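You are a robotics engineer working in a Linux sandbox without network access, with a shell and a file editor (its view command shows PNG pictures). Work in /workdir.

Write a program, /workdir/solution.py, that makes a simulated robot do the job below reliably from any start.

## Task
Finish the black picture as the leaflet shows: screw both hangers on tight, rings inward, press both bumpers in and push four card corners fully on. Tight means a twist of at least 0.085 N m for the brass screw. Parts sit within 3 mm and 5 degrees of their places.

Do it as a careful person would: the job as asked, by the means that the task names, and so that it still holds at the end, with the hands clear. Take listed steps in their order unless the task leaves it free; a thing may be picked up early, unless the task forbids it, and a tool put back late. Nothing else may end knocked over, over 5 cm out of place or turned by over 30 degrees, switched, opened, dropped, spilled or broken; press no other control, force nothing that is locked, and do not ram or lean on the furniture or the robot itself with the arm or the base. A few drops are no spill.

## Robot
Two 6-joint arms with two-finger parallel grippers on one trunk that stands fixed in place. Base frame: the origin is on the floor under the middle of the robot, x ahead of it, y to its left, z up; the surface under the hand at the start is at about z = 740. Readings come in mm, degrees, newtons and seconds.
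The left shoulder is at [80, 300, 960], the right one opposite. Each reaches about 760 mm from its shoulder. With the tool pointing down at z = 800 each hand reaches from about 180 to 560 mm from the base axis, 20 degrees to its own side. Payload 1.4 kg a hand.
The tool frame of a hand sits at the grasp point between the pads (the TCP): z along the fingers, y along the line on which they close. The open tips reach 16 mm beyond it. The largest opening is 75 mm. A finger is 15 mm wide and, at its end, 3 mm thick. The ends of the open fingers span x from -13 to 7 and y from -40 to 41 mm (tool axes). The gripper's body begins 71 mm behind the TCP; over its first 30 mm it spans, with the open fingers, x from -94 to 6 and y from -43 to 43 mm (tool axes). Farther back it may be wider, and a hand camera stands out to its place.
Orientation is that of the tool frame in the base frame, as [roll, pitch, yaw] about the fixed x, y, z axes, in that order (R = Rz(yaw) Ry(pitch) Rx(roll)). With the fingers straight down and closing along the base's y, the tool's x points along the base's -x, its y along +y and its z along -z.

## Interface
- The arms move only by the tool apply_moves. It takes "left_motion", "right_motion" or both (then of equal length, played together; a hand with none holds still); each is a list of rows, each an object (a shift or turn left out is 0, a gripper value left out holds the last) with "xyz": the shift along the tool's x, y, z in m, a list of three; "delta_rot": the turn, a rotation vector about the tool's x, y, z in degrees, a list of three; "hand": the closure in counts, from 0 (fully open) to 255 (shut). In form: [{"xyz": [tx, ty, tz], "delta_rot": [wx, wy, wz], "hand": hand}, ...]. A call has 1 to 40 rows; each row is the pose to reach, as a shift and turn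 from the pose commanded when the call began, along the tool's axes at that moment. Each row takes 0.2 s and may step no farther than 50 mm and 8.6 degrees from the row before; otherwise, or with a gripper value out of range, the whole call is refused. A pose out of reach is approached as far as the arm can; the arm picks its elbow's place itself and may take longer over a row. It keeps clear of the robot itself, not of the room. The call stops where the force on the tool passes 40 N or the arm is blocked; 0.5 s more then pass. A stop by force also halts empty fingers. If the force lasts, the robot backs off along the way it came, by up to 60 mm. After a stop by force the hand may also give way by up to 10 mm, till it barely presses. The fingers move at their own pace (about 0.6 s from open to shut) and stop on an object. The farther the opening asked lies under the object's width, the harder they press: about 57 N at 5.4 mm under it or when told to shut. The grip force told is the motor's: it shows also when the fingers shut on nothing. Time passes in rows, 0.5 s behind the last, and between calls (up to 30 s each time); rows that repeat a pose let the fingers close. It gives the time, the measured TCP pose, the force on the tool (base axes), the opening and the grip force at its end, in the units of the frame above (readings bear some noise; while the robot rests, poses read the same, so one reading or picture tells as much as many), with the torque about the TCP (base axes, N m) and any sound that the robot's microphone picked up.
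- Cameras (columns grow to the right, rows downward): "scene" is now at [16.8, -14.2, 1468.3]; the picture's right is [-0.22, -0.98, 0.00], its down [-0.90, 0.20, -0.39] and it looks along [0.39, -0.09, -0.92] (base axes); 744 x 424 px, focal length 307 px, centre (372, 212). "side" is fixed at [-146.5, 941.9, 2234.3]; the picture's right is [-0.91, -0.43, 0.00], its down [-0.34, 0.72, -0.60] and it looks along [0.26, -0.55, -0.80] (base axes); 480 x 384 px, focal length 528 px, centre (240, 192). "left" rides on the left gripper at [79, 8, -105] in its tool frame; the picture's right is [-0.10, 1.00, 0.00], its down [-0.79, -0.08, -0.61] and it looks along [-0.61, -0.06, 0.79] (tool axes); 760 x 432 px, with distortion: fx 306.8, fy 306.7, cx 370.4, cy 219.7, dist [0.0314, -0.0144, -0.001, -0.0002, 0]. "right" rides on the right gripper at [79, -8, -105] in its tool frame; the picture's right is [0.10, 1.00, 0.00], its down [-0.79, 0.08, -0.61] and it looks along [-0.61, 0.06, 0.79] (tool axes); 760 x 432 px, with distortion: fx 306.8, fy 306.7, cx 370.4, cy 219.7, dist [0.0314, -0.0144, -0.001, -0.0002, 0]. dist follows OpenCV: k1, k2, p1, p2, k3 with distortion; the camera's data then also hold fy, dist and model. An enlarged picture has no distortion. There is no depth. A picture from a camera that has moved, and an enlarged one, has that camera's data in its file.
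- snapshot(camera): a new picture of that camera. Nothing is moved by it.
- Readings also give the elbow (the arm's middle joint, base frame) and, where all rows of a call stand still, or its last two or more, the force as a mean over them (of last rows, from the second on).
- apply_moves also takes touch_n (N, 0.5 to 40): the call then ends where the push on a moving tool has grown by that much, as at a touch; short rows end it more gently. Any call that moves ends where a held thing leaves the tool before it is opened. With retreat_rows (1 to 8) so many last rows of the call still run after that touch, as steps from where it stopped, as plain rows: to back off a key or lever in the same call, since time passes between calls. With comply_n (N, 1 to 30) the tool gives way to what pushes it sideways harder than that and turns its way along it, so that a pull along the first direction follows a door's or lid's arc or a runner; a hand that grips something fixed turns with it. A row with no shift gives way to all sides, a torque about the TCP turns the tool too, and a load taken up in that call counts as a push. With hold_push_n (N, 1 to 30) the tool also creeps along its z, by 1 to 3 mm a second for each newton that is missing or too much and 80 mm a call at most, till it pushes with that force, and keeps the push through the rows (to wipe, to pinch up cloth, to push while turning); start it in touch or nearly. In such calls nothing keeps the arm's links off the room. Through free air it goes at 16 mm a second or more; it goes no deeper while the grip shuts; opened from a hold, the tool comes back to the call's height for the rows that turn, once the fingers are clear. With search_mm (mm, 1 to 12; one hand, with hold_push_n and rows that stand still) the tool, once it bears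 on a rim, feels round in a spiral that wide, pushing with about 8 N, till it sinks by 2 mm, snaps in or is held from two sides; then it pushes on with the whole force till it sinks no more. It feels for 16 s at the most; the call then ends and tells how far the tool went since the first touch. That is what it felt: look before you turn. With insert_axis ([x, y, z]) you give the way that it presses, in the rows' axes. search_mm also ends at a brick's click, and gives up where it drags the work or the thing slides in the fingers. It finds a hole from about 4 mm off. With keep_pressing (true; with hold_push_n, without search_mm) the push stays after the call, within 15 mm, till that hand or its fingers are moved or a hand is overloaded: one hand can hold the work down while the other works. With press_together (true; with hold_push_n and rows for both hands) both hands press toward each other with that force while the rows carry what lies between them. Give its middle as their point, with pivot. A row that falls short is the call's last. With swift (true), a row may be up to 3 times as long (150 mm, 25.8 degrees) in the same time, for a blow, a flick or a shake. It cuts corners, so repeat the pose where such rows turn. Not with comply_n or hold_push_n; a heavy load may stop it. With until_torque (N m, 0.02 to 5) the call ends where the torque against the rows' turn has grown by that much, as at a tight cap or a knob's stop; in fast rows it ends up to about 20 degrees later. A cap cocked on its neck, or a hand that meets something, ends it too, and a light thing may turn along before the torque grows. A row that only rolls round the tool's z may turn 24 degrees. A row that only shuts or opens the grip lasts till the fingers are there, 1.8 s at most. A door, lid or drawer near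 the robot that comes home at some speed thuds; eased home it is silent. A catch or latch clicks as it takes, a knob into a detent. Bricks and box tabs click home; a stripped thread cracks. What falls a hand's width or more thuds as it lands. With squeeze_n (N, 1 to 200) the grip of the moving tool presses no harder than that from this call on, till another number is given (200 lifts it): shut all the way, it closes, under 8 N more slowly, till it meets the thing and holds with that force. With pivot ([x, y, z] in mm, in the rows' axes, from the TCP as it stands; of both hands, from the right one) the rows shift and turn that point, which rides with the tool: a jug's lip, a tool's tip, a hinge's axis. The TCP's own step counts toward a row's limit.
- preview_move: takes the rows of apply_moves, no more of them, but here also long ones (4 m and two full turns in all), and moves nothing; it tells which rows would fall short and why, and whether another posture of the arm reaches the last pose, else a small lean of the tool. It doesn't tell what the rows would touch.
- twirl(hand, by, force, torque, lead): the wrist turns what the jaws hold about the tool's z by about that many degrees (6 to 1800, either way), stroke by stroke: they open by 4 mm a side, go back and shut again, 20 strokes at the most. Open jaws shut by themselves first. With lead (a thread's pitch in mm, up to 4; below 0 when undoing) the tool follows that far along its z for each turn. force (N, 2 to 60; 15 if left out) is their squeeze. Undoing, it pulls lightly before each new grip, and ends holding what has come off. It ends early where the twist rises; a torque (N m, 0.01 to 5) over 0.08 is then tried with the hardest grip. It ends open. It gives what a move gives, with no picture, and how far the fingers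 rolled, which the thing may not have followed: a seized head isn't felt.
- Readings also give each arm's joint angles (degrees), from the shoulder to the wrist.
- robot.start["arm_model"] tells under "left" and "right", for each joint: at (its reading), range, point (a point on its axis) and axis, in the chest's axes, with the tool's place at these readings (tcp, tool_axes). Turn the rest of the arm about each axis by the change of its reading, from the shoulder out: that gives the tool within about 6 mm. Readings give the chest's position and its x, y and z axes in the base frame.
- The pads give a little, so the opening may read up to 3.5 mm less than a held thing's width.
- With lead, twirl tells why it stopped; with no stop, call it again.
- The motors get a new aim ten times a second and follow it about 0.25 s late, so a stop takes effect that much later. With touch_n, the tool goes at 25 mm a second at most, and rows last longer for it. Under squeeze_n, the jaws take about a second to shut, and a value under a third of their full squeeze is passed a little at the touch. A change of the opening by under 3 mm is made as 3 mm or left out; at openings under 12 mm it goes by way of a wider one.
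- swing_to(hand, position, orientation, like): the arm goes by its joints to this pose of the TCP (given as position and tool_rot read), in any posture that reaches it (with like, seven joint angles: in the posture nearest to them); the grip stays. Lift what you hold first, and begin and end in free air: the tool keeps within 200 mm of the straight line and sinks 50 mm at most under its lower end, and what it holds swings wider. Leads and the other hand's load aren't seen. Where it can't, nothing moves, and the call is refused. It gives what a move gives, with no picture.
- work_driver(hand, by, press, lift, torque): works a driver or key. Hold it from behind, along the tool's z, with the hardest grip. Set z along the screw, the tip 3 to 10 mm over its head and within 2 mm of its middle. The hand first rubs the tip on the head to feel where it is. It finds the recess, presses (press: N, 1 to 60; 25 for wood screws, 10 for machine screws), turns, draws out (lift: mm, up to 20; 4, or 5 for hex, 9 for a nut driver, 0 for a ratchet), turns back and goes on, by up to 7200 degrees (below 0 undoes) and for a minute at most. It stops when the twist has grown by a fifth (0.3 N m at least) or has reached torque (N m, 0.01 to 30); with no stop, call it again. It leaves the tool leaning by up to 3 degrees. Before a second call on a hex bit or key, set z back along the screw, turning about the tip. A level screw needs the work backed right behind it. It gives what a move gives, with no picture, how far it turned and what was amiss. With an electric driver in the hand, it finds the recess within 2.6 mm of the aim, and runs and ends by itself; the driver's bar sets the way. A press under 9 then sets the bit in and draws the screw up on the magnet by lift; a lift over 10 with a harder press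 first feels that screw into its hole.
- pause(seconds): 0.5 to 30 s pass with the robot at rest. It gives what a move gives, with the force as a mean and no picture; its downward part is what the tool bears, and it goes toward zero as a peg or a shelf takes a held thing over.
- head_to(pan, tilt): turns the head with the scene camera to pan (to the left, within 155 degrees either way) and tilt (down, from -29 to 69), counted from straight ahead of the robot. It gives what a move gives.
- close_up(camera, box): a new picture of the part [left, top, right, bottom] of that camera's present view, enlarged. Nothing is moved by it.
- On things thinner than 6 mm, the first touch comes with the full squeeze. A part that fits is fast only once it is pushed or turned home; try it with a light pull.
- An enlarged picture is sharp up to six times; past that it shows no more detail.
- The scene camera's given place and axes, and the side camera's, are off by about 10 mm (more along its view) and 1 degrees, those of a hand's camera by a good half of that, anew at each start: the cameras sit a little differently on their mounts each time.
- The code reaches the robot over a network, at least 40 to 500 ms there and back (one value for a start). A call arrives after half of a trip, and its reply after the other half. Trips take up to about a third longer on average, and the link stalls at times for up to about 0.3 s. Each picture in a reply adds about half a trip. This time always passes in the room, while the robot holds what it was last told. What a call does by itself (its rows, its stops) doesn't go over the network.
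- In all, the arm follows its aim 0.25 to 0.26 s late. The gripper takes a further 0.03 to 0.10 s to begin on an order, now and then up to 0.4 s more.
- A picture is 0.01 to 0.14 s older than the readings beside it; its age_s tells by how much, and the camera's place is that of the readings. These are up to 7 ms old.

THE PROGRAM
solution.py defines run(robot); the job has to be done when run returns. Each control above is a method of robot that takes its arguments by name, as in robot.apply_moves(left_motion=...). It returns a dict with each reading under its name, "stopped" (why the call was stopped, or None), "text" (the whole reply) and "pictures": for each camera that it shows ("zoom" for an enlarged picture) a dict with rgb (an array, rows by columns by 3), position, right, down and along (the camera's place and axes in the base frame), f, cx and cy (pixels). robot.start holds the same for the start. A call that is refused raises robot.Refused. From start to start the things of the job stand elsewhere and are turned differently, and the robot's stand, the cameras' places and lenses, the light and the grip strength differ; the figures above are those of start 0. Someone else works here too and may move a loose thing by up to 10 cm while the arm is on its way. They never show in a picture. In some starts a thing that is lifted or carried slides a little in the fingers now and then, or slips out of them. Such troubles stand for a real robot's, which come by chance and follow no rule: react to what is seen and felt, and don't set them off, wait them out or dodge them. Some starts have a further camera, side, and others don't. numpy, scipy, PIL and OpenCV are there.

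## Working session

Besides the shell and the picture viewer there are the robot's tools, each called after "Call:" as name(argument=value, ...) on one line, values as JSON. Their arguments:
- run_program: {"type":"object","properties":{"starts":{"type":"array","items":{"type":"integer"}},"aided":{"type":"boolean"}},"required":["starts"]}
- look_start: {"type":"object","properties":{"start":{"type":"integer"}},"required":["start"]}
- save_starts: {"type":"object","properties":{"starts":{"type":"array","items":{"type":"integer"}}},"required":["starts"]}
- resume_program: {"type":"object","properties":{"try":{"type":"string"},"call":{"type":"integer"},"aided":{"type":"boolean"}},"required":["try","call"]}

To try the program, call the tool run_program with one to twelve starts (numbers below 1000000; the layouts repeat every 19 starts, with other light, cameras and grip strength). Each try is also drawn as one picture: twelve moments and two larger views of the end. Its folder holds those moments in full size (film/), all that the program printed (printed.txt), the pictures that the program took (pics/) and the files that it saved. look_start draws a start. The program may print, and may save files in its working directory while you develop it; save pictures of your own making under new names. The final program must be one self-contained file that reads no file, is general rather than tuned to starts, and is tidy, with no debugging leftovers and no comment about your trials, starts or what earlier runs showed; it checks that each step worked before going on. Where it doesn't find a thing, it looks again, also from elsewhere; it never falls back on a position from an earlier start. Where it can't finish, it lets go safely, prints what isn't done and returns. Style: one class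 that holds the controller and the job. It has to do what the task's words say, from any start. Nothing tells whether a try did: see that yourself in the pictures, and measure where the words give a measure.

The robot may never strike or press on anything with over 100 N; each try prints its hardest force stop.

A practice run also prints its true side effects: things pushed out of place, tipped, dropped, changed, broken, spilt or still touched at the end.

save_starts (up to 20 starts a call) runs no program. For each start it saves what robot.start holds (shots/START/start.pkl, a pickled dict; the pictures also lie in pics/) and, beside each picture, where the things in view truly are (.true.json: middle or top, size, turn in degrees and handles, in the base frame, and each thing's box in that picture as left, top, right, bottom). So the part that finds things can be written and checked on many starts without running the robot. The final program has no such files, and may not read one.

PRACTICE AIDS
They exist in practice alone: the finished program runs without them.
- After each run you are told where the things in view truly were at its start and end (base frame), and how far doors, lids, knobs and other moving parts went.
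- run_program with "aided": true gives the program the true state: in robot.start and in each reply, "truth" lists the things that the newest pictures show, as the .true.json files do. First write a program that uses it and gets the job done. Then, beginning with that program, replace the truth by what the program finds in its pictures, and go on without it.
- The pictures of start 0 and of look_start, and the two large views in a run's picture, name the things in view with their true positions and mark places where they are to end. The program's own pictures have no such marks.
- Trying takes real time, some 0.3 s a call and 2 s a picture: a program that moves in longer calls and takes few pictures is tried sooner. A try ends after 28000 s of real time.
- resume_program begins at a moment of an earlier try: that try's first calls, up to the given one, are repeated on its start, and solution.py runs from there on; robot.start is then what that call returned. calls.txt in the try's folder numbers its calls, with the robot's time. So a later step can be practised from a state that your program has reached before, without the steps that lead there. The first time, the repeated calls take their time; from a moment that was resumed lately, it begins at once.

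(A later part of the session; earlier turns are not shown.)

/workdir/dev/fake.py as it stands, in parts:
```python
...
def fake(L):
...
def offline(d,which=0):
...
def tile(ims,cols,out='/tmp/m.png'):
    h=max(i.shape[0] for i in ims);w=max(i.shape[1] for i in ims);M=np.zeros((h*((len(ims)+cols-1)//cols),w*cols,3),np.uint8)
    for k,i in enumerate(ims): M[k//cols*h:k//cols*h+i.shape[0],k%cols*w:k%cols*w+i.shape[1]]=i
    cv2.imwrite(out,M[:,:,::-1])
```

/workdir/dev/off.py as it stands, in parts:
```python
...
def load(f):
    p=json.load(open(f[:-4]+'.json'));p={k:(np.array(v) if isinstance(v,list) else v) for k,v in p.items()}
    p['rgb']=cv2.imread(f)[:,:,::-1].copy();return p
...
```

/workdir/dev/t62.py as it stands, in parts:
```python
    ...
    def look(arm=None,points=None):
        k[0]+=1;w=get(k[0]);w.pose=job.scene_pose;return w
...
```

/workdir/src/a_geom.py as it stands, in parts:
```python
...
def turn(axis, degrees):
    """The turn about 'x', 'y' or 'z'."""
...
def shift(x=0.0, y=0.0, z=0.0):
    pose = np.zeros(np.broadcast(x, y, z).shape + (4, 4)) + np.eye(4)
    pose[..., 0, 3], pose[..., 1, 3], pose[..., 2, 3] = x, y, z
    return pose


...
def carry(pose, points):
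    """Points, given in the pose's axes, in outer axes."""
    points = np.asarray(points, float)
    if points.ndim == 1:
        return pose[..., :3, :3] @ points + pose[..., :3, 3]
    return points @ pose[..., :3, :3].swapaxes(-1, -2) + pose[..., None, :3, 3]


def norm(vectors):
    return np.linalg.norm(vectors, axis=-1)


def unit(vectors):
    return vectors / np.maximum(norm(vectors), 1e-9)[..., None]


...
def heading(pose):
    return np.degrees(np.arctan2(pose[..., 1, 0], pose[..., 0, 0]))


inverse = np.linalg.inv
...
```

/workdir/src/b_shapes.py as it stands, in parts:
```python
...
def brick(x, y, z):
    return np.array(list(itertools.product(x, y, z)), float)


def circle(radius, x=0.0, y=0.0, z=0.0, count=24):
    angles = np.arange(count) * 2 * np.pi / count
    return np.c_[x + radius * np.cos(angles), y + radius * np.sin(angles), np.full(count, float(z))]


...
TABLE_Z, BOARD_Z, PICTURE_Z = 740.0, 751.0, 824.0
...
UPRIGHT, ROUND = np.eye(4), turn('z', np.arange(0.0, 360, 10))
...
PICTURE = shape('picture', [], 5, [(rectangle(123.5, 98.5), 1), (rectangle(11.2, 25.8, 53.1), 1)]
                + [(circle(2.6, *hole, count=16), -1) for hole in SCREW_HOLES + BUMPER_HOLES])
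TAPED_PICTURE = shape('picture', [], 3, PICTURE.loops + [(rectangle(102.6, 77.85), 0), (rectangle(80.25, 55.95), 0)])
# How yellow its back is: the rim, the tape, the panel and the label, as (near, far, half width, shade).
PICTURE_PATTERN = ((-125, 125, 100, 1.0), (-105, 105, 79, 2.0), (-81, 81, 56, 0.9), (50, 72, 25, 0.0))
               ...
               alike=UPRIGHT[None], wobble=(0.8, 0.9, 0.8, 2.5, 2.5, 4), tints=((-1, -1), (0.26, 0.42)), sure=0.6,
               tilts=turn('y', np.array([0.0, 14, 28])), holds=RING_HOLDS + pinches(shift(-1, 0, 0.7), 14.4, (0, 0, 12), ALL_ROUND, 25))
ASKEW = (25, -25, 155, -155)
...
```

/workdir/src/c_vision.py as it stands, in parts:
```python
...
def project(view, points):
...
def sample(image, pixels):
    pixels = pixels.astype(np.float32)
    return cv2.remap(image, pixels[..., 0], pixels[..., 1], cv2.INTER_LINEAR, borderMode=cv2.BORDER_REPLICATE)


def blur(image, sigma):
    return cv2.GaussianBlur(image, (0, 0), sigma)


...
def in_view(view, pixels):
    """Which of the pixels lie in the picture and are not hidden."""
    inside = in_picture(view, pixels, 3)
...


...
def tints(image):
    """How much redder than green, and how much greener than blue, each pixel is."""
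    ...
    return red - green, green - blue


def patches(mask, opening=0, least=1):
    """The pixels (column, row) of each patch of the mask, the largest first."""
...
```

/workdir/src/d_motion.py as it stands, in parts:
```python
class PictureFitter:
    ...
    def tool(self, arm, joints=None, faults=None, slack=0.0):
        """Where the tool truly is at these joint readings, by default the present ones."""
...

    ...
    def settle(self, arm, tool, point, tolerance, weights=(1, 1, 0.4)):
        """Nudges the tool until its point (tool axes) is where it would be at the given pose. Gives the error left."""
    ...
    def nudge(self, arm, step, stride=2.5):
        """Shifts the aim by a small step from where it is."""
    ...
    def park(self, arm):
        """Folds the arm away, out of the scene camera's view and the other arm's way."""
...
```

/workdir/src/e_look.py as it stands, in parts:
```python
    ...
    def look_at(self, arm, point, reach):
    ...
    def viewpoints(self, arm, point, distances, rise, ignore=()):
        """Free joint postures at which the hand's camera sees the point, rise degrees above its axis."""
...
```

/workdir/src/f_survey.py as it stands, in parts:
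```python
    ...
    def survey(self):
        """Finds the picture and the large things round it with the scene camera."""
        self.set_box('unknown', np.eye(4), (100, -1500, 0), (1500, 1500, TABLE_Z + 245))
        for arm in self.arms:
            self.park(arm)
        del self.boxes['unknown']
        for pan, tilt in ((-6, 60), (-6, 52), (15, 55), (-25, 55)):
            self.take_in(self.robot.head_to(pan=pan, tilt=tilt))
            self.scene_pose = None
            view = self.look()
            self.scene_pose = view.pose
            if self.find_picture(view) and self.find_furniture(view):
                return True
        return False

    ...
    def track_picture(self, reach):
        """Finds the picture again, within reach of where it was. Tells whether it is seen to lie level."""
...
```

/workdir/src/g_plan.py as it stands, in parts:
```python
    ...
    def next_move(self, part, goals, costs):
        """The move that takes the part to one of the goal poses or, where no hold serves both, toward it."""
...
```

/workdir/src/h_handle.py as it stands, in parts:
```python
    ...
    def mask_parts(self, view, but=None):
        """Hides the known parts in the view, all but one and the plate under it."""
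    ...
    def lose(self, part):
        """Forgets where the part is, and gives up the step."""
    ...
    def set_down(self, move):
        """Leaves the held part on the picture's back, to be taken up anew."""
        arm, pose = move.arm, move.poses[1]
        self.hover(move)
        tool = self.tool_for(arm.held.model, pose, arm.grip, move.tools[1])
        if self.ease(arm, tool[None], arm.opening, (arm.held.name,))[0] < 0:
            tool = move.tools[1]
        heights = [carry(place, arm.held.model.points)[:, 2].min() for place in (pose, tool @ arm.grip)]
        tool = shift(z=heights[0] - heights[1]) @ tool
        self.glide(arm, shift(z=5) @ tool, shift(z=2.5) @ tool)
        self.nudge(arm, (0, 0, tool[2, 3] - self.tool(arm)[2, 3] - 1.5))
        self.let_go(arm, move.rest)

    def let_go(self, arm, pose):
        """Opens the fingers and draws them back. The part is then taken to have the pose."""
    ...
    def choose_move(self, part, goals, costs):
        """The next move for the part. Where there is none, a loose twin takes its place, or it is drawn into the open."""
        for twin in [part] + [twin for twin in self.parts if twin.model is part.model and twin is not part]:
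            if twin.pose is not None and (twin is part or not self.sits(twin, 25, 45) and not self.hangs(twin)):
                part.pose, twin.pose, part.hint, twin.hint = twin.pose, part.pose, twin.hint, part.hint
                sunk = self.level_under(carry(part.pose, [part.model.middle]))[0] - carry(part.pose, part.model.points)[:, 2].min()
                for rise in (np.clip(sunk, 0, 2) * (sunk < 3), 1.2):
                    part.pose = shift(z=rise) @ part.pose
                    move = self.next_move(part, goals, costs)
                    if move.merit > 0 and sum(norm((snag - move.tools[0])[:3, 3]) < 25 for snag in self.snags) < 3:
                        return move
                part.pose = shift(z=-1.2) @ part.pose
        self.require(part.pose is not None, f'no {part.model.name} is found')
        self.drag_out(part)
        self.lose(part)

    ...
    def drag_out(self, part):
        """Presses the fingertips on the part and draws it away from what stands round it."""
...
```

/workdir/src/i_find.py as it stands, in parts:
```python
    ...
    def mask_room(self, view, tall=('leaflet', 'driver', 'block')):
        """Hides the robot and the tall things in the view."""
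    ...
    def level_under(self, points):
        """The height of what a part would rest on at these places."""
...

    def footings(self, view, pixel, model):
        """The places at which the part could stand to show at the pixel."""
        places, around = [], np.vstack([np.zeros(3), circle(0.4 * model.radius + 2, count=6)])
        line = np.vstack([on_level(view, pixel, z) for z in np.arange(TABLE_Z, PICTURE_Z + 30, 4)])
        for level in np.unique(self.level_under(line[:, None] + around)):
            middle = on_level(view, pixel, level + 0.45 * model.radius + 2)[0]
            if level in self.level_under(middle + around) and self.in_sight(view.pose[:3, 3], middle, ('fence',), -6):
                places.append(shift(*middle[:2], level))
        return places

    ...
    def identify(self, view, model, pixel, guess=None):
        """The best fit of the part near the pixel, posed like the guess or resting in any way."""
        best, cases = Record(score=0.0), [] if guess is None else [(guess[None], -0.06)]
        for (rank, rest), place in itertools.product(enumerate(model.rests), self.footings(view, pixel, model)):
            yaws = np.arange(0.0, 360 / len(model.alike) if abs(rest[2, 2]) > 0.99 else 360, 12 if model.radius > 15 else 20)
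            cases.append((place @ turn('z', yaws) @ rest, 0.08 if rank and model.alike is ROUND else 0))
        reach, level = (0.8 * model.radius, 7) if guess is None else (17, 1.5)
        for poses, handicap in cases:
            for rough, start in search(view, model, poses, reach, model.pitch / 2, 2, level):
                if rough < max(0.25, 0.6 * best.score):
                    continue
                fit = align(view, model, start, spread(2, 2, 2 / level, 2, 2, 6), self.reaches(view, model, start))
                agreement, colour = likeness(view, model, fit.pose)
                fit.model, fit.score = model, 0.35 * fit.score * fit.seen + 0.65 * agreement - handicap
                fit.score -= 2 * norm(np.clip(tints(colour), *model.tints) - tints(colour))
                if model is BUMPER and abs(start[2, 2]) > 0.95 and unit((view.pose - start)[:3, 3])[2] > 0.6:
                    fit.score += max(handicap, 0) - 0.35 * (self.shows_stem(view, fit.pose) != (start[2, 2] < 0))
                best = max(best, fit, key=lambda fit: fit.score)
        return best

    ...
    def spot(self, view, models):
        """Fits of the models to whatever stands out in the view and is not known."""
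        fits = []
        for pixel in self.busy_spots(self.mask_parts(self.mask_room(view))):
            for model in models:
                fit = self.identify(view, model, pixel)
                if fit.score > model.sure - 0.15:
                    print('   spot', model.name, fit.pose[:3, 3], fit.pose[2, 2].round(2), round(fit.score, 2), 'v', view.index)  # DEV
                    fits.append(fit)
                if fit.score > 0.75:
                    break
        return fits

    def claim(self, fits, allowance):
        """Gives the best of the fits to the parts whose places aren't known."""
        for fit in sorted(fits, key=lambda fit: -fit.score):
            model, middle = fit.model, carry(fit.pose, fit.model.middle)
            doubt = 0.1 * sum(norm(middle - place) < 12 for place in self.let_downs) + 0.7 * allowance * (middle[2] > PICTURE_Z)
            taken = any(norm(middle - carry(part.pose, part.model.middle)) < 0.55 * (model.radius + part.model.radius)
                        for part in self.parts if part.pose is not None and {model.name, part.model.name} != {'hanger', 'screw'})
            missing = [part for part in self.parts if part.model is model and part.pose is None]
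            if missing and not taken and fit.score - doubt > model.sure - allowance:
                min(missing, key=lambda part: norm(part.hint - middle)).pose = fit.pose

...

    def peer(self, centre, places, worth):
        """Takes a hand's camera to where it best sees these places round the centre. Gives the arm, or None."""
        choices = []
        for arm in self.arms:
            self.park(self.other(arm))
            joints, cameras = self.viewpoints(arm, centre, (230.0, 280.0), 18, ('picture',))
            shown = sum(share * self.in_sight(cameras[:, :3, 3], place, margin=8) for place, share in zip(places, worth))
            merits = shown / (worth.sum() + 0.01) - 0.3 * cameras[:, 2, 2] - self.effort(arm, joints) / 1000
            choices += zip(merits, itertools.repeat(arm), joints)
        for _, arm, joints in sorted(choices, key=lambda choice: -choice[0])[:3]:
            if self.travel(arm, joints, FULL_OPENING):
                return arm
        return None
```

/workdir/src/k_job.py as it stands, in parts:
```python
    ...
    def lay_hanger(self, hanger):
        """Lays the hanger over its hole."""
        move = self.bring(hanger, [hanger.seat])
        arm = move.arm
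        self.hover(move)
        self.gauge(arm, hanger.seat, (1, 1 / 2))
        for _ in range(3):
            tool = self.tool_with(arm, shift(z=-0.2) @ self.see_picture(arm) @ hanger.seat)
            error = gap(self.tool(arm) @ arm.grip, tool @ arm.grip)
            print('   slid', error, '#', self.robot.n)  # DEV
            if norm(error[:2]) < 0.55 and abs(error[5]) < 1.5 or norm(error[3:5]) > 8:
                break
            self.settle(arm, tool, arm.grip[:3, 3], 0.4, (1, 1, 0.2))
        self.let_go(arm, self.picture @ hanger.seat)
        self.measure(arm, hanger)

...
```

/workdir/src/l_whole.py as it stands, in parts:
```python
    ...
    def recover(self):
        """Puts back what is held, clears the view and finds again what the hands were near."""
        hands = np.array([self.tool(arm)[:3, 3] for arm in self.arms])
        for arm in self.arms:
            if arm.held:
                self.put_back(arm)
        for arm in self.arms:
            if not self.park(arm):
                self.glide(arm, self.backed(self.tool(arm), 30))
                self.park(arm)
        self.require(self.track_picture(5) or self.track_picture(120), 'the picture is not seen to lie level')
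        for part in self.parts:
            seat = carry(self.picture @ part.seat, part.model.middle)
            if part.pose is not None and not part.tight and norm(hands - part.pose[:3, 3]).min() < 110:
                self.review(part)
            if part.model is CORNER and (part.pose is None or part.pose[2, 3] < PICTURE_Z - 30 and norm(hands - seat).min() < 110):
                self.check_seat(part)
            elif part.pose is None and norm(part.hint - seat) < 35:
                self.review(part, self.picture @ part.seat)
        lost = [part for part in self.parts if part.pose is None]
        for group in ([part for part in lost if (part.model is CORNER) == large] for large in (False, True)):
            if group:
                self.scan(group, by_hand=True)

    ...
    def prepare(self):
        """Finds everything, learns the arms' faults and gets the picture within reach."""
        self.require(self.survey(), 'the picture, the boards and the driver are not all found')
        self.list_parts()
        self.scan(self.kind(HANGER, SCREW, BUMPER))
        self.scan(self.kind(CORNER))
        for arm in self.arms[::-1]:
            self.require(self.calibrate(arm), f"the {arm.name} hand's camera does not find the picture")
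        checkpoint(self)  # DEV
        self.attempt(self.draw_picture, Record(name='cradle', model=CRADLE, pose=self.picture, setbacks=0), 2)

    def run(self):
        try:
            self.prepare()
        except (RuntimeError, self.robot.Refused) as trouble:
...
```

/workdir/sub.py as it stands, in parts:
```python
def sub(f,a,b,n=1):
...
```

View /tmp/m.png

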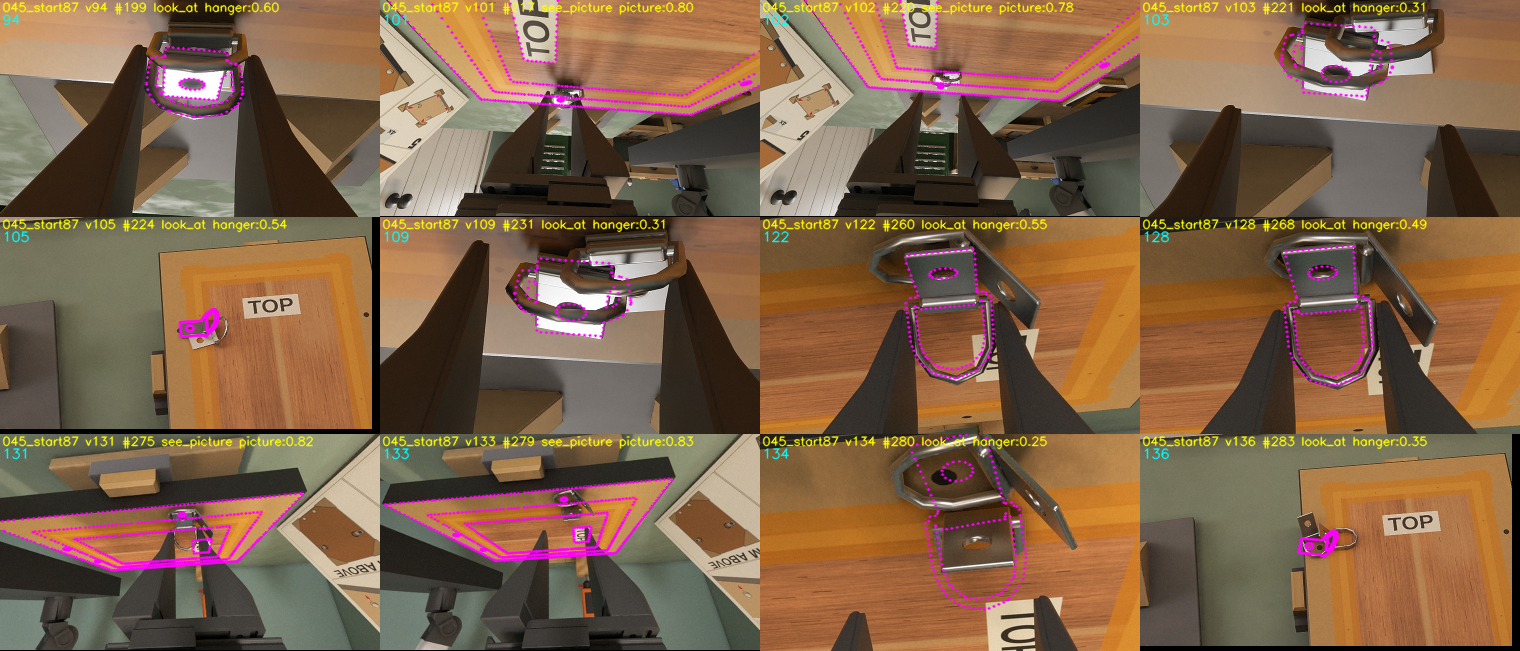

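```bash
cd /workdir; cat > /tmp/t.py <<'E'
exec(open('dev/fake.py').read())
job,get=offline('045_start89',-1)
h=job.parts[1];print(h.name,h.pose[:3,3],heading(h.pose))
for pose in (h.pose, shift(505.6,-425.6,750.6)@turn('z',heading(h.pose))):
    h.pose=pose;h.relays=0;m=job.next_move(h,job.picture@np.array([h.seat]),(0,));print(m.merit,getattr(m,'hold',None) and (m.arm.name,m.hold.width,m.hold.pitch))
job,get=offline('045_start87',-1)
for p in job.parts[:4]: print(p.name,p.pose[:3,3],p.pose[2,2])
E
python3 /tmp/t.py; sed -n 64,76p runs/045_start87/calls.txt | cut -c1-200; cat dev/hook.py | sed -n 1,89p
```

```text
right hanger [ 512.93 -431.92  740.06] -16.53216021708593
-1.0 None
0.2760371115999817 ('right', 21.6, np.float64(-40.0))
left hanger [520.64 -50.91 750.01] 0.17833336921982865
right hanger [ 432.64 -161.2   823.95] 0.999979782513721
left screw [ 271.63 -383.32  750.95] 0.9999476400406332
right screw [ 432.84 -160.87  823.  ] 0.9999999920485546
64 147.1 s close_up
65 147.7 s snapshot
66 148.2 s snapshot
67 149.5 s apply_moves
68 150.7 s apply_moves
69 150.9 s snapshot
70 152.4 s apply_moves
71 154.1 s apply_moves
72 154.4 s snapshot
73 154.8 s close_up
74 160.0 s apply_moves
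75 160.2 s close_up
76 160.6 s close_up


import sys, time, pickle, traceback
np.set_printoptions(precision=2, suppress=True, linewidth=220)
class Spy:
    def __init__(s, robot):
        s._r = robot; s.start = robot.start; s.Refused = robot.Refused; s.n = 0; s.truth = {}; s.clock = robot.start.get('clock', 0); s.things = robot.start.get('truth', [])
    def __getattr__(s, name):
        f = getattr(s._r, name)
        def g(**k):
            r = f(**k); s.n += 1; s.clock = r.get('clock', s.clock)
            if r.get('truth'): s.things = r['truth']
            if name not in ('snapshot', 'close_up'):
                for l in r['text'].split('\n'):
                    if 'stops so far' not in l and not l.startswith(('left_', 'right_', 'clock', 'chest', 'head', 'left joints', 'right joints')): print(f'   >> #{s.n}', l[:260])
            return r
        return g
VIEWS = []
_look = PictureFitter.look
def look(self, arm=None, points=None):
    v = _look(self, arm, points); v.index = len(VIEWS)
    VIEWS.append(dict(call=self.robot.n, arm=arm and arm.name, pose=v.pose.copy(), tool=self.tool(arm) if arm else None, opening=arm and arm.opening, by=sys._getframe(1).f_code.co_name, fits=[]))
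    return v
PictureFitter.look = look
MOVES = []
_send = PictureFitter.send
def send(self, arm, aims, *a, **k):
    j0, a0 = arm.joints, arm.aim; r = _send(self, arm, aims, *a, **k)
    MOVES.append(dict(call=self.robot.n, side=arm.side, j0=j0, a0=a0, aims=aims, j1=arm.joints, raw=self.reply.get(arm.name + '_joint angles'), by=sys._getframe(2).f_code.co_name)); return r
PictureFitter.send = send
def state(job):
    return {k: v for k, v in job.__dict__.items() if k not in ('robot', 'reply')}
def checkpoint(job, tag=''):
    pickle.dump(state(job), open(f'state_{job.robot.n}.pkl', 'wb')); print(f'== checkpoint {tag} call {job.robot.n} t={job.robot.clock}')
def tell(job, *names):
    for t in job.robot.things:
        if any(n in t['name'] for n in names): print('   truth', t['name'], t['centre'], t.get('yaw'), t.get('tilt'), t.get('now', ''), t.get('axis', ''))
def run(robot):
    out = sys.stdout; sys.stdout = open('out.txt', 'w', buffering=1); t0 = time.time()
    spy = Spy(robot)
    try: experiment(spy)
    except Exception: traceback.print_exc(file=sys.stdout); print('EXC', file=out)
    print('wall', time.time() - t0, 'cpu', time.process_time(), 'views', len(VIEWS))
    pickle.dump(VIEWS, open('views.pkl', 'wb')); pickle.dump(MOVES, open('moves.pkl', 'wb'))
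def draw(view, items, name=None, scale=1, crop=False):
    im=cv2.resize(np.clip(view.image,0,255).astype(np.uint8),None,fx=scale,fy=scale,interpolation=cv2.INTER_CUBIC)
    for model,pose in items:
        pts,n,_=outline(view,model,pose)
        for u in (project(view,carry(pose,pts))+.5)*scale-.5:
            if abs(u).max()<1e4: cv2.circle(im,(int(u[0]*16),int(u[1]*16)),12,(255,0,255),-1,cv2.LINE_AA,4)
    if name: cv2.imwrite(name,im[:,:,::-1])
    return im
_align = align
def align(view, model, *a, **k):
    f = _align(view, model, *a, **k)
    if getattr(view, 'index', 1e9) < len(VIEWS): VIEWS[view.index]['fits'].append((model.name, inverse(view.pose) @ f.pose, f.score))
    return f
def resume(robot, path, call=None):
    job = PictureFitter.__new__(PictureFitter); job.robot = robot
    job.__dict__.update(pickle.load(open('/workdir/runs/' + path, 'rb')))
    M = {m.name: m for m in globals().values() if isinstance(m, Record) and hasattr(m, 'pieces')}
    for p in job.parts + [job.driver]:
        if hasattr(p, 'model'): p.model = M[p.model.name]
    for a in job.arms: a.__dict__.setdefault('weight', 0)
    job.__dict__.setdefault('random',np.random.default_rng(0))
    robot.n = call or int(path.split('_')[-1][:-4])
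    job.take_in(robot.pause(seconds=0.5))
    return job
def report(job,arm):
    print(arm.name,'faults',arm.faults,'stiction',arm.stiction)
    for s in arm.sightings: print('   ',s.joints,gap(job.tool(arm,s.joints,None,s.slack)@job.camera(arm)@s.seen,s.place))
    if arm.finger_sighting: print('   fingers',gap(job.camera(arm)@arm.finger_sighting.seen,np.eye(4)))
KINDS={'corner protector':CORNER,'strap hanger':HANGER,'brass screw':SCREW,'wall bumper':BUMPER}
FRAMES=[(350,-66),(500,-66),(550,-66),(550,34),(500,-116),(550,-66),(350,-116),(500,-16),(450,-166),(500,-66),(400,-16),(400,-66),(400,-66),(400,-166),(450,-16),(500,-116),(400,-16),(400,34),(350,-66)]
def true_parts(job,layout,things=None):
    import glob,json
    G=job.picture@inverse(shift(*FRAMES[layout],824));job.gauge=G
    T=things or {(t['name'],tuple(t['centre'])):t for f in glob.glob(f'/workdir/shots/{layout}/pics/*.true.json') for t in json.load(open(f))['things']}.values()
    job.parts=[]
    for t in sorted(T,key=lambda t:(t['name'],t['centre'])):
        if t['name'] in KINDS:
            m=KINDS[t['name']];R=turn('z',t['yaw'])@turn('y',0 if m is CORNER else t['tilt'])
            p=shift(*t['centre'])@R@shift(*{'corner':(0,0,-3.5),'hanger':(-10,0,-11.3),'screw':(0,0,-8),'bumper':(0,0,-7.8)}[m.name])
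            job.parts.append(Record(name=f'{m.name} {sum(q.model is m for q in job.parts)}',model=m,pose=G@p,done=False,setbacks=0,relays=0))
    return {p.name:p for p in job.parts}
def truth(job,*names):
    F=(inverse(job.gauge)@job.picture)[:3,3]
    for t in job.robot.things:
        if any(n in t['name'] for n in names) and norm(t['centre'][:2]-F[:2])<190: print('   TRUTH',t['name'][-12:],t['centre']-F,t.get('yaw'),t.get('tilt'),t.get('now',''),t.get('axis',''),t['pivot']-F if 'pivot' in t else '')
```

```bash
cd /workdir; cat > solution.py <<'E'
def run(robot):
    def t(r,tag):
        print(tag,r['right_grip_width'],r['right_position'],r['right_tool_rot'],[(x['centre'],x['tilt']) for x in r.get('truth',[]) if 'strap' in x['name'] and x['centre'][2]>800])
    t(robot.start,'start')
    t(robot.close_up(camera='right',box=[280,140,460,242]),'pic')
    t(robot.apply_moves(right_motion=[{'xyz':[0,0,0],'hand':113},{'xyz':[0,0,0]}],squeeze_n=200),'open')
    t(robot.close_up(camera='right',box=[280,140,460,242]),'pic')
E
python3 - <<'E'
import pickle,numpy as np
np.set_printoptions(precision=2,suppress=True,linewidth=200)
for m in pickle.load(open('/workdir/runs/045_start87/moves.pkl','rb')):
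    if 62<m['call']<72: print(m['call'],m['by'],m['a0']-m['j0'],m['j1']-m['j0'],len(m['aims']))
E
```

```text
63 glide [ 0.2  -0.19 -0.13  0.15 -0.2  -0.19] [ 0.13  0.3   0.11 -0.74 -0.16 -0.2 ] 14
67 lay_hanger [ 0.15 -0.08  0.1   0.19 -0.15 -0.06] [ 0.3  -0.13 -0.12  0.42 -0.27 -0.15] 2
68 lay_hanger [-0.    0.05  0.24 -0.1   0.1   0.07] [-0.01  0.03 -0.02 -0.    0.    0.01] 2
70 let_go [-0.03  0.2   0.21 -0.15  0.1   0.09] [-0.01  0.01 -0.05  0.04  0.    0.01] 2
71 glide [-0.02  0.18  0.26 -0.18  0.1   0.08] [-0.39 -2.07 -2.93  4.79  0.07 -0.06] 5
```

Call:
resume_program(try="045_start87", call=70, aided=true)

```text
start 87: the program crashed; ended at 153 s after 1 calls; force stops 0; side effects: none; picture: runs/046_start87/film.png
truly, at the start (base frame, mm): corner protector middle [345.0, 296.0, 754.0], turned -177.0 degrees; corner protector middle [351.0, 197.0, 754.0], turned -177.0 degrees; corner protector middle [466.0, 203.0, 754.0], turned -177.0 degrees; corner protector middle [461.0, 303.0, 754.0], turned -177.0 degrees; strap hanger middle [246.0, -437.0, 751.0], turned 1.0 degrees; strap hanger middle [340.0, -392.0, 762.0], turned 107.0 degrees; brass screw middle [440.0, -496.0, 759.0], turned -157.0 degrees; wall bumper middle [283.0, -327.0, 759.0], turned 4.0 degrees; brass screw middle [274.0, -375.0, 759.0], turned 72.0 degrees; wall bumper middle [302.0, -278.0, 759.0], turned 47.0 degrees; electric cross screwdriver middle [476.0, -422.0, 910.0], turned -92.0 degrees; hanger board middle [393.0, -390.0, 748.0], turned -92.0 degrees; tool block middle [477.0, -423.0, 786.0], turned -92.0 degrees; corner board middle [406.0, 250.0, 745.0], turned -87.0 degrees; black picture frame middle [400.0, -66.0, 813.0], turned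 -90.0 degrees; picture cradle middle [400.0, -66.0, 777.0], turned -90.0 degrees
truly, at the end (base frame, mm): corner protector middle [345.0, 296.0, 754.0], turned -177.0 degrees; corner protector middle [351.0, 197.0, 754.0], turned -177.0 degrees; corner protector middle [466.0, 203.0, 754.0], turned -177.0 degrees; corner protector middle [461.0, 303.0, 754.0], turned -177.0 degrees; strap hanger middle [246.0, -437.0, 751.0], turned 1.0 degrees; strap hanger middle [435.0, -4.0, 835.0], turned -90.0 degrees; wall bumper middle [302.0, -278.0, 759.0], turned 47.0 degrees; black picture frame middle [400.0, -66.0, 813.0], turned -90.0 degrees; picture cradle middle [400.0, -66.0, 777.0], turned -90.0 degrees; corner board middle [406.0, 250.0, 745.0], turned -87.0 degrees; hanger leaflet middle [735.0, 2.0, 873.0], turned -91.0 degrees; hanger board middle [393.0, -390.0, 748.0], turned -92.0 degrees; tool block middle [477.0, -423.0, 786.0], turned -92.0 degrees; electric cross screwdriver middle [476.0, -422.0, 910.0], turned -92.0 degrees
start 34.1 [431.0, 3.4, 848.8] [-177.8, 18.2, -92.4] [([435.0, -4.0, 835.0], 60)]
Traceback (most recent call last):
  File "solution.py", line 5, in run
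    t(robot.close_up(camera='right',box=[280,140,460,242]),'pic')
    ~^^^^^^^^^^^^^^^^^^^^^^^^^^^^^^^^^^^^^^^^^^^^^^^^^^^^^^^^^^^^
  File "solution.py", line 3, in t
    print(tag,r['right_grip_width'],r['right_position'],r['right_tool_rot'],[(x['centre'],x['tilt']) for x in r.get('truth',[]) if 'strap' in x['name'] and x['centre'][2]>800])
              ~^^^^^^^^^^^^^^^^^^^^
KeyError: 'right_grip_width'
```

```bash
cd /workdir; cat > solution.py <<'E'
import numpy as np
from scipy.spatial.transform import Rotation
def run(robot):
    def t(r,tag):
        print(tag,r.get('right_grip_width'),r.get('right_position'),[(x['centre'],x['tilt'],x['yaw']) for x in r.get('truth',[]) if 'strap' in x['name'] and x['centre'][2]>800]);return r
    r=t(robot.pause(seconds=0.5),'start');R=Rotation.from_euler('xyz',r['right_tool_rot'],degrees=True).as_matrix()
    def up(h):
        d=(R.T@[0,0,h/1000]).tolist();return t(robot.apply_moves(right_motion=[{'xyz':d}]*3),f'up {h}')
    def jaws(h,s):
        return t(robot.apply_moves(right_motion=[{'hand':h},{}],squeeze_n=s),f'jaws {h} {s}')
    up(-2.5);jaws(140,200);t(robot.snapshot(camera='right'),'pic')
    for h,soft in ((1.5,1),(1.5,1),(1.5,0),(1.5,0),(2.5,1),(2.5,0),(4,1),(4,0)):
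        jaws(255,25);up(h+1)
        if soft: jaws(255,2)
        jaws(140,2 if soft else 200);r=t(robot.snapshot(camera='right'),'pic')
        if any('strap' in x['name'] and x['tilt']>20 for x in r['truth']): break
        up(-h-1)
E
```

```text
(no output)
```

Call:
resume_program(try="045_start87", call=69, aided=true)

```text
start 87: the program ran to its end; ended at 168 s after 15 calls; force stops 0; side effects: none; picture: runs/047_start87/film.png
truly, at the start (base frame, mm): corner protector middle [345.0, 296.0, 754.0], turned -177.0 degrees; corner protector middle [351.0, 197.0, 754.0], turned -177.0 degrees; corner protector middle [466.0, 203.0, 754.0], turned -177.0 degrees; corner protector middle [461.0, 303.0, 754.0], turned -177.0 degrees; strap hanger middle [246.0, -437.0, 751.0], turned 1.0 degrees; strap hanger middle [340.0, -392.0, 762.0], turned 107.0 degrees; brass screw middle [440.0, -496.0, 759.0], turned -157.0 degrees; wall bumper middle [283.0, -327.0, 759.0], turned 4.0 degrees; brass screw middle [274.0, -375.0, 759.0], turned 72.0 degrees; wall bumper middle [302.0, -278.0, 759.0], turned 47.0 degrees; electric cross screwdriver middle [476.0, -422.0, 910.0], turned -92.0 degrees; hanger board middle [393.0, -390.0, 748.0], turned -92.0 degrees; tool block middle [477.0, -423.0, 786.0], turned -92.0 degrees; corner board middle [406.0, 250.0, 745.0], turned -87.0 degrees; black picture frame middle [400.0, -66.0, 813.0], turned -90.0 degrees; picture cradle middle [400.0, -66.0, 777.0], turned -90.0 degrees
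truly, at the end (base frame, mm): corner protector middle [345.0, 296.0, 754.0], turned -177.0 degrees; corner protector middle [351.0, 197.0, 754.0], turned -177.0 degrees; corner protector middle [466.0, 203.0, 754.0], turned -177.0 degrees; corner protector middle [461.0, 303.0, 754.0], turned -177.0 degrees; strap hanger middle [246.0, -437.0, 751.0], turned 1.0 degrees; strap hanger middle [434.0, -3.0, 835.0], turned -91.0 degrees; wall bumper middle [302.0, -278.0, 759.0], turned 47.0 degrees; black picture frame middle [400.0, -66.0, 813.0], turned -90.0 degrees; picture cradle middle [400.0, -66.0, 777.0], turned -90.0 degrees; corner board middle [406.0, 250.0, 745.0], turned -87.0 degrees; hanger leaflet middle [735.0, 2.0, 873.0], turned -91.0 degrees; hanger board middle [393.0, -390.0, 748.0], turned -92.0 degrees; tool block middle [477.0, -423.0, 786.0], turned -92.0 degrees; electric cross screwdriver middle [476.0, -422.0, 910.0], turned -92.0 degrees
start 22.0 [430.9, 3.4, 848.7] [([435.0, 10.0, 837.0], 1, -90.0)]
up -2.5 22.0 [431.2, 3.1, 847.2] [([435.0, 10.0, 836.0], 1, -90.0)]
jaws 140 200 34.1 [431.1, 3.2, 847.3] [([435.0, 10.0, 835.0], 0, -90.0)]
pic None None [([435.0, 10.0, 835.0], 0, -90.0)]
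jaws 255 25 22.0 [431.9, 3.9, 846.8] [([436.0, 10.0, 836.0], 1, -90.0)]
up 2.5 22.0 [431.9, 3.9, 846.9] [([435.0, 10.0, 836.0], 1, -90.0)]
jaws 255 2 22.6 [431.8, 4.0, 846.9] [([435.0, 10.0, 835.0], 1, -90.0)]
jaws 140 2 33.5 [432.1, 3.6, 846.8] [([436.0, 10.0, 835.0], 0, -91.0)]
pic None None [([436.0, 10.0, 835.0], 0, -91.0)]
up -2.5 33.5 [431.3, 3.1, 845.4] [([436.0, 10.0, 835.0], 0, -91.0)]
jaws 255 25 22.0 [431.2, 3.2, 845.5] [([435.0, 11.0, 836.0], 0, -91.0)]
up 2.5 22.0 [430.6, 2.6, 845.8] [([434.0, 10.0, 836.0], 0, -91.0)]
jaws 255 2 22.6 [430.2, 3.2, 846.9] [([434.0, 10.0, 837.0], 0, -91.0)]
jaws 140 2 33.5 [430.7, 2.7, 847.2] [([434.0, -3.0, 835.0], 60, -91.0)]
pic None None [([434.0, -3.0, 835.0], 60, -91.0)]
```

```bash
cd /workdir; cat > solution.py <<'E'
import numpy as np
from scipy.spatial.transform import Rotation
def run(robot):
    S={}
    def t(r,tag):
        if 'right_tool_rot' in r: S['R']=Rotation.from_euler('xyz',r['right_tool_rot'],degrees=True).as_matrix()
        print(tag,[(x['centre'],x['tilt']) for x in r.get('truth',[]) if 'strap' in x['name'] and x['centre'][2]>800],end='; ');return r
    r=t(robot.pause(seconds=0.5),'start')
    def up(h):
        d=(S['R'].T@[0,0,h/1000]).tolist();return t(robot.apply_moves(right_motion=[{'xyz':d}]*3),f'up')
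    def jaws(h,s):
        return t(robot.apply_moves(right_motion=[{'hand':h},{},{}],squeeze_n=s),f'j{h}')
    piv=(np.array([0.5,0,10])+S['R'].T@[0,2.95,-10.05]).tolist()
    def tilt(a):
        return t(robot.apply_moves(right_motion=[{'delta_rot':(S['R'].T@[a*k,0,0]).tolist()} for k in (0.2,0.4,0.6,0.8,1,1)],pivot=piv),f'tilt {a}')
    up(-3.5)
    for a in (8,13,18,23,28,34):
        tilt(a);r=jaws(140,200);print()
        if any('strap' in x['name'] and x['tilt']>40 for x in r['truth']): break
        tilt(-a);jaws(255,25)
E
```

```text
(no output)
```

Call:
resume_program(try="045_start87", call=69, aided=true)

```text
start 87: the program ran to its end; ended at 172 s after 12 calls; force stops 0; side effects: hang picture is still touched; picture: runs/048_start87/film.png
truly, at the start (base frame, mm): corner protector middle [345.0, 296.0, 754.0], turned -177.0 degrees; corner protector middle [351.0, 197.0, 754.0], turned -177.0 degrees; corner protector middle [466.0, 203.0, 754.0], turned -177.0 degrees; corner protector middle [461.0, 303.0, 754.0], turned -177.0 degrees; strap hanger middle [246.0, -437.0, 751.0], turned 1.0 degrees; strap hanger middle [340.0, -392.0, 762.0], turned 107.0 degrees; brass screw middle [440.0, -496.0, 759.0], turned -157.0 degrees; wall bumper middle [283.0, -327.0, 759.0], turned 4.0 degrees; brass screw middle [274.0, -375.0, 759.0], turned 72.0 degrees; wall bumper middle [302.0, -278.0, 759.0], turned 47.0 degrees; electric cross screwdriver middle [476.0, -422.0, 910.0], turned -92.0 degrees; hanger board middle [393.0, -390.0, 748.0], turned -92.0 degrees; tool block middle [477.0, -423.0, 786.0], turned -92.0 degrees; corner board middle [406.0, 250.0, 745.0], turned -87.0 degrees; black picture frame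 middle [400.0, -66.0, 813.0], turned -90.0 degrees; picture cradle middle [400.0, -66.0, 777.0], turned -90.0 degrees
truly, at the end (base frame, mm): corner protector middle [345.0, 296.0, 754.0], turned -177.0 degrees; corner protector middle [351.0, 197.0, 754.0], turned -177.0 degrees; corner protector middle [466.0, 203.0, 754.0], turned -177.0 degrees; corner protector middle [461.0, 303.0, 754.0], turned -177.0 degrees; strap hanger middle [246.0, -437.0, 751.0], turned 1.0 degrees; strap hanger middle [435.0, 3.0, 835.0], turned -91.0 degrees; wall bumper middle [283.0, -327.0, 759.0], turned 4.0 degrees; wall bumper middle [302.0, -278.0, 759.0], turned 47.0 degrees; black picture frame middle [400.0, -66.0, 813.0], turned -90.0 degrees; picture cradle middle [400.0, -66.0, 777.0], turned -90.0 degrees; corner board middle [406.0, 250.0, 745.0], turned -87.0 degrees; hanger leaflet middle [735.0, 2.0, 873.0], turned -91.0 degrees; hanger board middle [393.0, -390.0, 748.0], turned -92.0 degrees; tool block middle [477.0, -423.0, 786.0], turned -92.0 degrees; electric cross screwdriver middle [476.0, -422.0, 910.0], turned -92.0 degrees
start [([435.0, 10.0, 837.0], 1)]; up [([435.0, 10.0, 836.0], 1)]; tilt 8 [([435.0, 10.0, 836.0], 7)]; j140 [([435.0, 11.0, 835.0], 0)]; 
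tilt -8 [([435.0, 11.0, 835.0], 0)]; j255 [([436.0, 11.0, 836.0], 2)]; tilt 13 [([435.0, 11.0, 838.0], 13)]; j140 [([436.0, 14.0, 835.0], 0)]; 
tilt -13 [([436.0, 14.0, 835.0], 0)]; j255 [([435.0, 14.0, 835.0], 0)]; tilt 18 [([435.0, 13.0, 840.0], 18)]; j140 [([435.0, 3.0, 835.0], 60)];
```

```bash
cd /workdir; cat > /tmp/e.py <<'E'
exec(open('/workdir/sub.py').read())
sub('b',"np.array([0.0, 14, 28])","np.array([0.0, 10, 19])")
sub('b',"# How yellow its back is","PICTURE_BACK = brick(np.arange(-121.0, 122), np.arange(-96.0, 97), (0,)).reshape(243, -1, 3)\n# How yellow its back is")
sub('h',"""        self.nudge(arm, (0, 0, tool[2, 3] - self.tool(arm)[2, 3] - 1.5))
        self.let_go(arm, move.rest)
""","""        self.touch_down(arm, heights[0] - 0.5)
        self.let_go(arm, move.rest)

    def touch_down(self, arm, level):
        \"\"\"Lowers the held part till it bears on the level, since the least fall may tip it over.\"\"\"
        for _ in range(3):
            height = carry(self.tool(arm) @ arm.grip, arm.held.model.points)[:, 2].min() - level
            if height < 0.2:
                return
            self.nudge(arm, (0, 0, -min(height, 3) - 0.9))
""")
sub('k',"""            self.settle(arm, tool, arm.grip[:3, 3], 0.4, (1, 1, 0.2))
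        self.let_go(arm, self.picture @ hanger.seat)""","""            self.settle(arm, tool, arm.grip[:3, 3], 0.4, (1, 1, 0.3))
        self.touch_down(arm, (tool @ arm.grip)[2, 3])
        self.let_go(arm, self.picture @ hanger.seat)""")
sub('i',"0.08 if rank and model.alike is ROUND else 0))","0.08 * (rank > (model.alike is not ROUND))))")
sub('i',"""                fit.score -= 2 * norm(np.clip(tints(colour), *model.tints) - tints(colour))
""","""                fit.score -= 2 * norm(np.clip(tints(colour), *model.tints) - tints(colour))
                fit.score -= 0.06 * (abs(self.sunk(model, fit.pose)) > 3.5)
""")
sub('i',"""    def footings(self""","""    def sunk(self, model, pose):
        \"\"\"How far the part, so posed, reaches into what it rests on.\"\"\"
        return self.level_under(carry(pose, [model.middle]))[0] - carry(pose, model.points)[:, 2].min()

    def footings(self""")
sub('h',"""self.level_under(carry(part.pose, [part.model.middle]))[0] - carry(part.pose, part.model.points)[:, 2].min()""","self.sunk(part.model, part.pose)")
sub('h',"""        self.drag_out(part)
        self.lose(part)""","""        if self.let_down_at(carry(part.pose, part.model.middle)) % 2:
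            self.drag_out(part)
        self.lose(part)""")
sub('h',"""Where there is none, a loose twin takes its place, or it is drawn into the open.\"\"\"""","""Where there is none, a loose twin takes its place.

        Failing that, it is looked for anew and, if found at the same place, drawn into the open.
        \"\"\"""")
sub('i',"""                if fit.score > model.sure - 0.15:
""","""                if fit.score > model.sure - 0.15 and (fit.score > model.sure or fit.pose[2, 3] < PICTURE_Z - 5):
""")
sub('i',"""    def claim(self""","""    def let_down_at(self, place):
        \"\"\"How often a part was taken to be at the place in vain.\"\"\"
        return sum(norm(place - other) < 14 for other in self.let_downs)

    def claim(self""")
sub('i',"0.1 * sum(norm(middle - place) < 12 for place in self.let_downs) + 0.7 * allowance * (middle[2] > PICTURE_Z)","0.1 * min(self.let_down_at(middle), 2)")
sub('i',"""    def peer(self""","""    def back_shades(self):
        \"\"\"The fine shading of the picture's back for the scene camera, and where nothing known covers it.\"\"\"
        view = self.mask_parts(self.mask_room(self.look(None, carry(self.picture, 1.1 * PICTURE.points))))
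        pixels = project(view, carry(self.picture, PICTURE_BACK))
        image = sample(blur(view.image, 1), pixels)
        return np.log(image + 15) - np.log(cv2.medianBlur(image.astype(np.uint8), 61) + 15.0), in_view(view, pixels)

    def litter(self):
        \"\"\"The places where something unknown lies on the picture's back, the plainest first.\"\"\"
        shades, seen = self.back_shades()
        near = np.ones((3, 3), np.uint8)
        change = np.maximum(shades - cv2.dilate(self.bare, near), cv2.erode(self.bare, near) - shades).max(2)
        changed = blur(((change > 0.2) * cv2.erode(seen.astype(np.uint8), near, iterations=3)).astype(np.float32), 3) > 0.12
        places = [carry(self.picture, PICTURE_BACK[patch[:, 1], patch[:, 0]].mean(0)) for patch in patches(changed, least=30)]
        return [place + 8 * unit(self.scene_pose[:3, 3] - place) for place in places]

    def examine(self, place, parts):
        \"\"\"Looks closely with a hand's camera whether one of the parts is at the place.\"\"\"
        models = {part.model.name: part.model for part in parts if part.pose is None}.values()
        arm = self.peer(place, [place], np.ones(1), (150.0, 190.0, 240.0)) if models else None
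        if arm:
            view = self.mask_parts(self.look_at(arm, place, 22 + max(model.radius for model in models)))
            fits = [self.identify(view, model, pixel) for model in models
                    for pixel in project(view, place + np.vstack([np.zeros(3), circle(9, count=4)]))]
            print('   examine', place, [(fit.model.name, fit.pose[2, 2].round(2), round(fit.score, 2)) for fit in fits if fit.score > 0.35], 'v', view.index)  # DEV
            self.claim([fit for fit in fits if fit.score > 0], 0.15)

    def peer(self""")
sub('i',"def peer(self, centre, places, worth):","def peer(self, centre, places, worth, distances=(230.0, 280.0)):")
sub('i',"self.viewpoints(arm, centre, (230.0, 280.0), 18","self.viewpoints(arm, centre, distances, 18")
sub('l',"""        lost = [part for part in self.parts if part.pose is None]
""","""        if any(part.pose is None for part in self.parts):
            for place in self.litter()[:3]:
                self.examine(place, self.parts)
        for part in self.parts:
            if part.pose is None and self.let_down_at(part.hint):
                self.examine(part.hint, [part])
        lost = [part for part in self.parts if part.pose is None]
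""")
sub('l',"""setbacks=0), 2)
""","""setbacks=0), 2)
        for arm in self.arms:
            self.park(arm)
        self.bare = self.back_shades()[0]
""")
sub('d',"        self.scene_pose = None\n","        self.scene_pose = None\n        self.bare = None\n")
E
python3 /tmp/e.py; cat > /tmp/t.py <<'E'
exec(open('dev/fake.py').read())
ims=[]
for run,call,v0,v1 in (('045_start87',73,1,44),('045_start89',108,1,58),('045_start88',None,1,None),('043_start64',None,1,None)):
  V=pickle.load(open(f'runs/{run}/views.pkl','rb'));S=sorted(int(f.split('_')[-1][:-4]) for f in glob.glob(f'runs/{run}/state_*.pkl'))
  for v1 in [i for i,v in enumerate(V) if v['by']=='track_picture'][:3]:
    job0,get=offline(run,0);job0.look=lambda *a:get(1);b=get(1);b.pose=job0.scene_pose;job0.look=lambda *a:b;bare=job0.back_shades()[0]
    job,get=offline(run,max(s for s in S if s<=V[v1]['call']));job.bare=bare
    for a in job.arms: a.joints=a.rest;a.held=None
    job.look=lambda *a:get(v1);job.track_picture(5) or job.track_picture(60);L=job.litter();print(run,v1,[(carry(inverse(job.picture),p)).round(0) for p in L])
    s,seen=job.back_shades();near=np.ones((3,3),np.uint8)
    ch=np.maximum(s-cv2.dilate(bare,near),cv2.erode(bare,near)-s).max(2)
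    ims+=[np.clip(128+200*s,0,255).astype(np.uint8),np.dstack([np.clip(ch*600,0,255)]*2+[~seen*150]).astype(np.uint8)]
tile(ims,8)
E
ls runs/045_start87/state_*; python3 /tmp/t.py
```

```text
runs/045_start87/state_130.pkl
runs/045_start87/state_152.pkl
runs/045_start87/state_221.pkl
runs/045_start87/state_234.pkl
runs/045_start87/state_280.pkl
runs/045_start87/state_46.pkl
runs/045_start87/state_474.pkl
runs/045_start87/state_479.pkl
runs/045_start87/state_480.pkl
runs/045_start87/state_481.pkl
runs/045_start87/state_73.pkl
   track [-0.    0.02  0.   -0.   -0.   -0.  ] 0.87 1.0 tilt 0.42 v 1044
045_start87 44 [array([32., 65.,  7.])]
   track [-0.  0.  0. -0. -0.  0.] 0.88 1.0 tilt 0.42 v 1071
045_start87 71 [array([32., 65.,  7.])]
   track [ 0. -0.  0. -0. -0. -0.] 0.87 1.0 tilt 0.42 v 1078
045_start87 78 [array([32., 65.,  7.])]
   track [-0.14 -0.28  0.   -0.   -0.   -0.01] 0.92 0.94 tilt 0.02 v 1058
045_start89 58 []
   track [ 0.  0.  0. -0. -0. -0.] 0.91 0.94 tilt 0.02 v 1062
045_start89 62 []
   track [ 0. -0.  0. -0. -0. -0.] 0.92 0.94 tilt 0.03 v 1063
045_start89 63 []
   track [ 0.18  0.16  0.   -0.   -0.   -0.08] 0.9 0.94 tilt 0.43 v 1068
045_start88 68 []
   track [-0.34 -0.12  0.   -0.   -0.   -0.3 ] 0.83 0.94 tilt 0.34 v 1134
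045_start88 134 [array([ 74., -49.,   7.]), array([89., 76.,  7.])]
   track [-0.31 -0.15  0.   -0.   -0.   -0.31] 0.83 0.94 tilt 0.41 v 1135
045_start88 135 [array([ 90., -46.,   6.]), array([89., 78.,  7.]), array([ 34., -76.,   7.])]
   track [-0.02  0.05  0.   -0.   -0.    0.01] 0.85 1.0 tilt 0.41 v 1044
043_start64 44 [array([55., 82.,  6.])]
   track [ 0.01  0.    0.   -0.    0.    0.  ] 0.84 0.96 tilt 0.41 v 1090
043_start64 90 [array([-65.,  -4.,   7.])]
   track [ 0.01  0.    0.   -0.    0.   -0.  ] 0.84 0.98 tilt 0.41 v 1137
043_start64 137 [array([-65.,   1.,   7.])]
```

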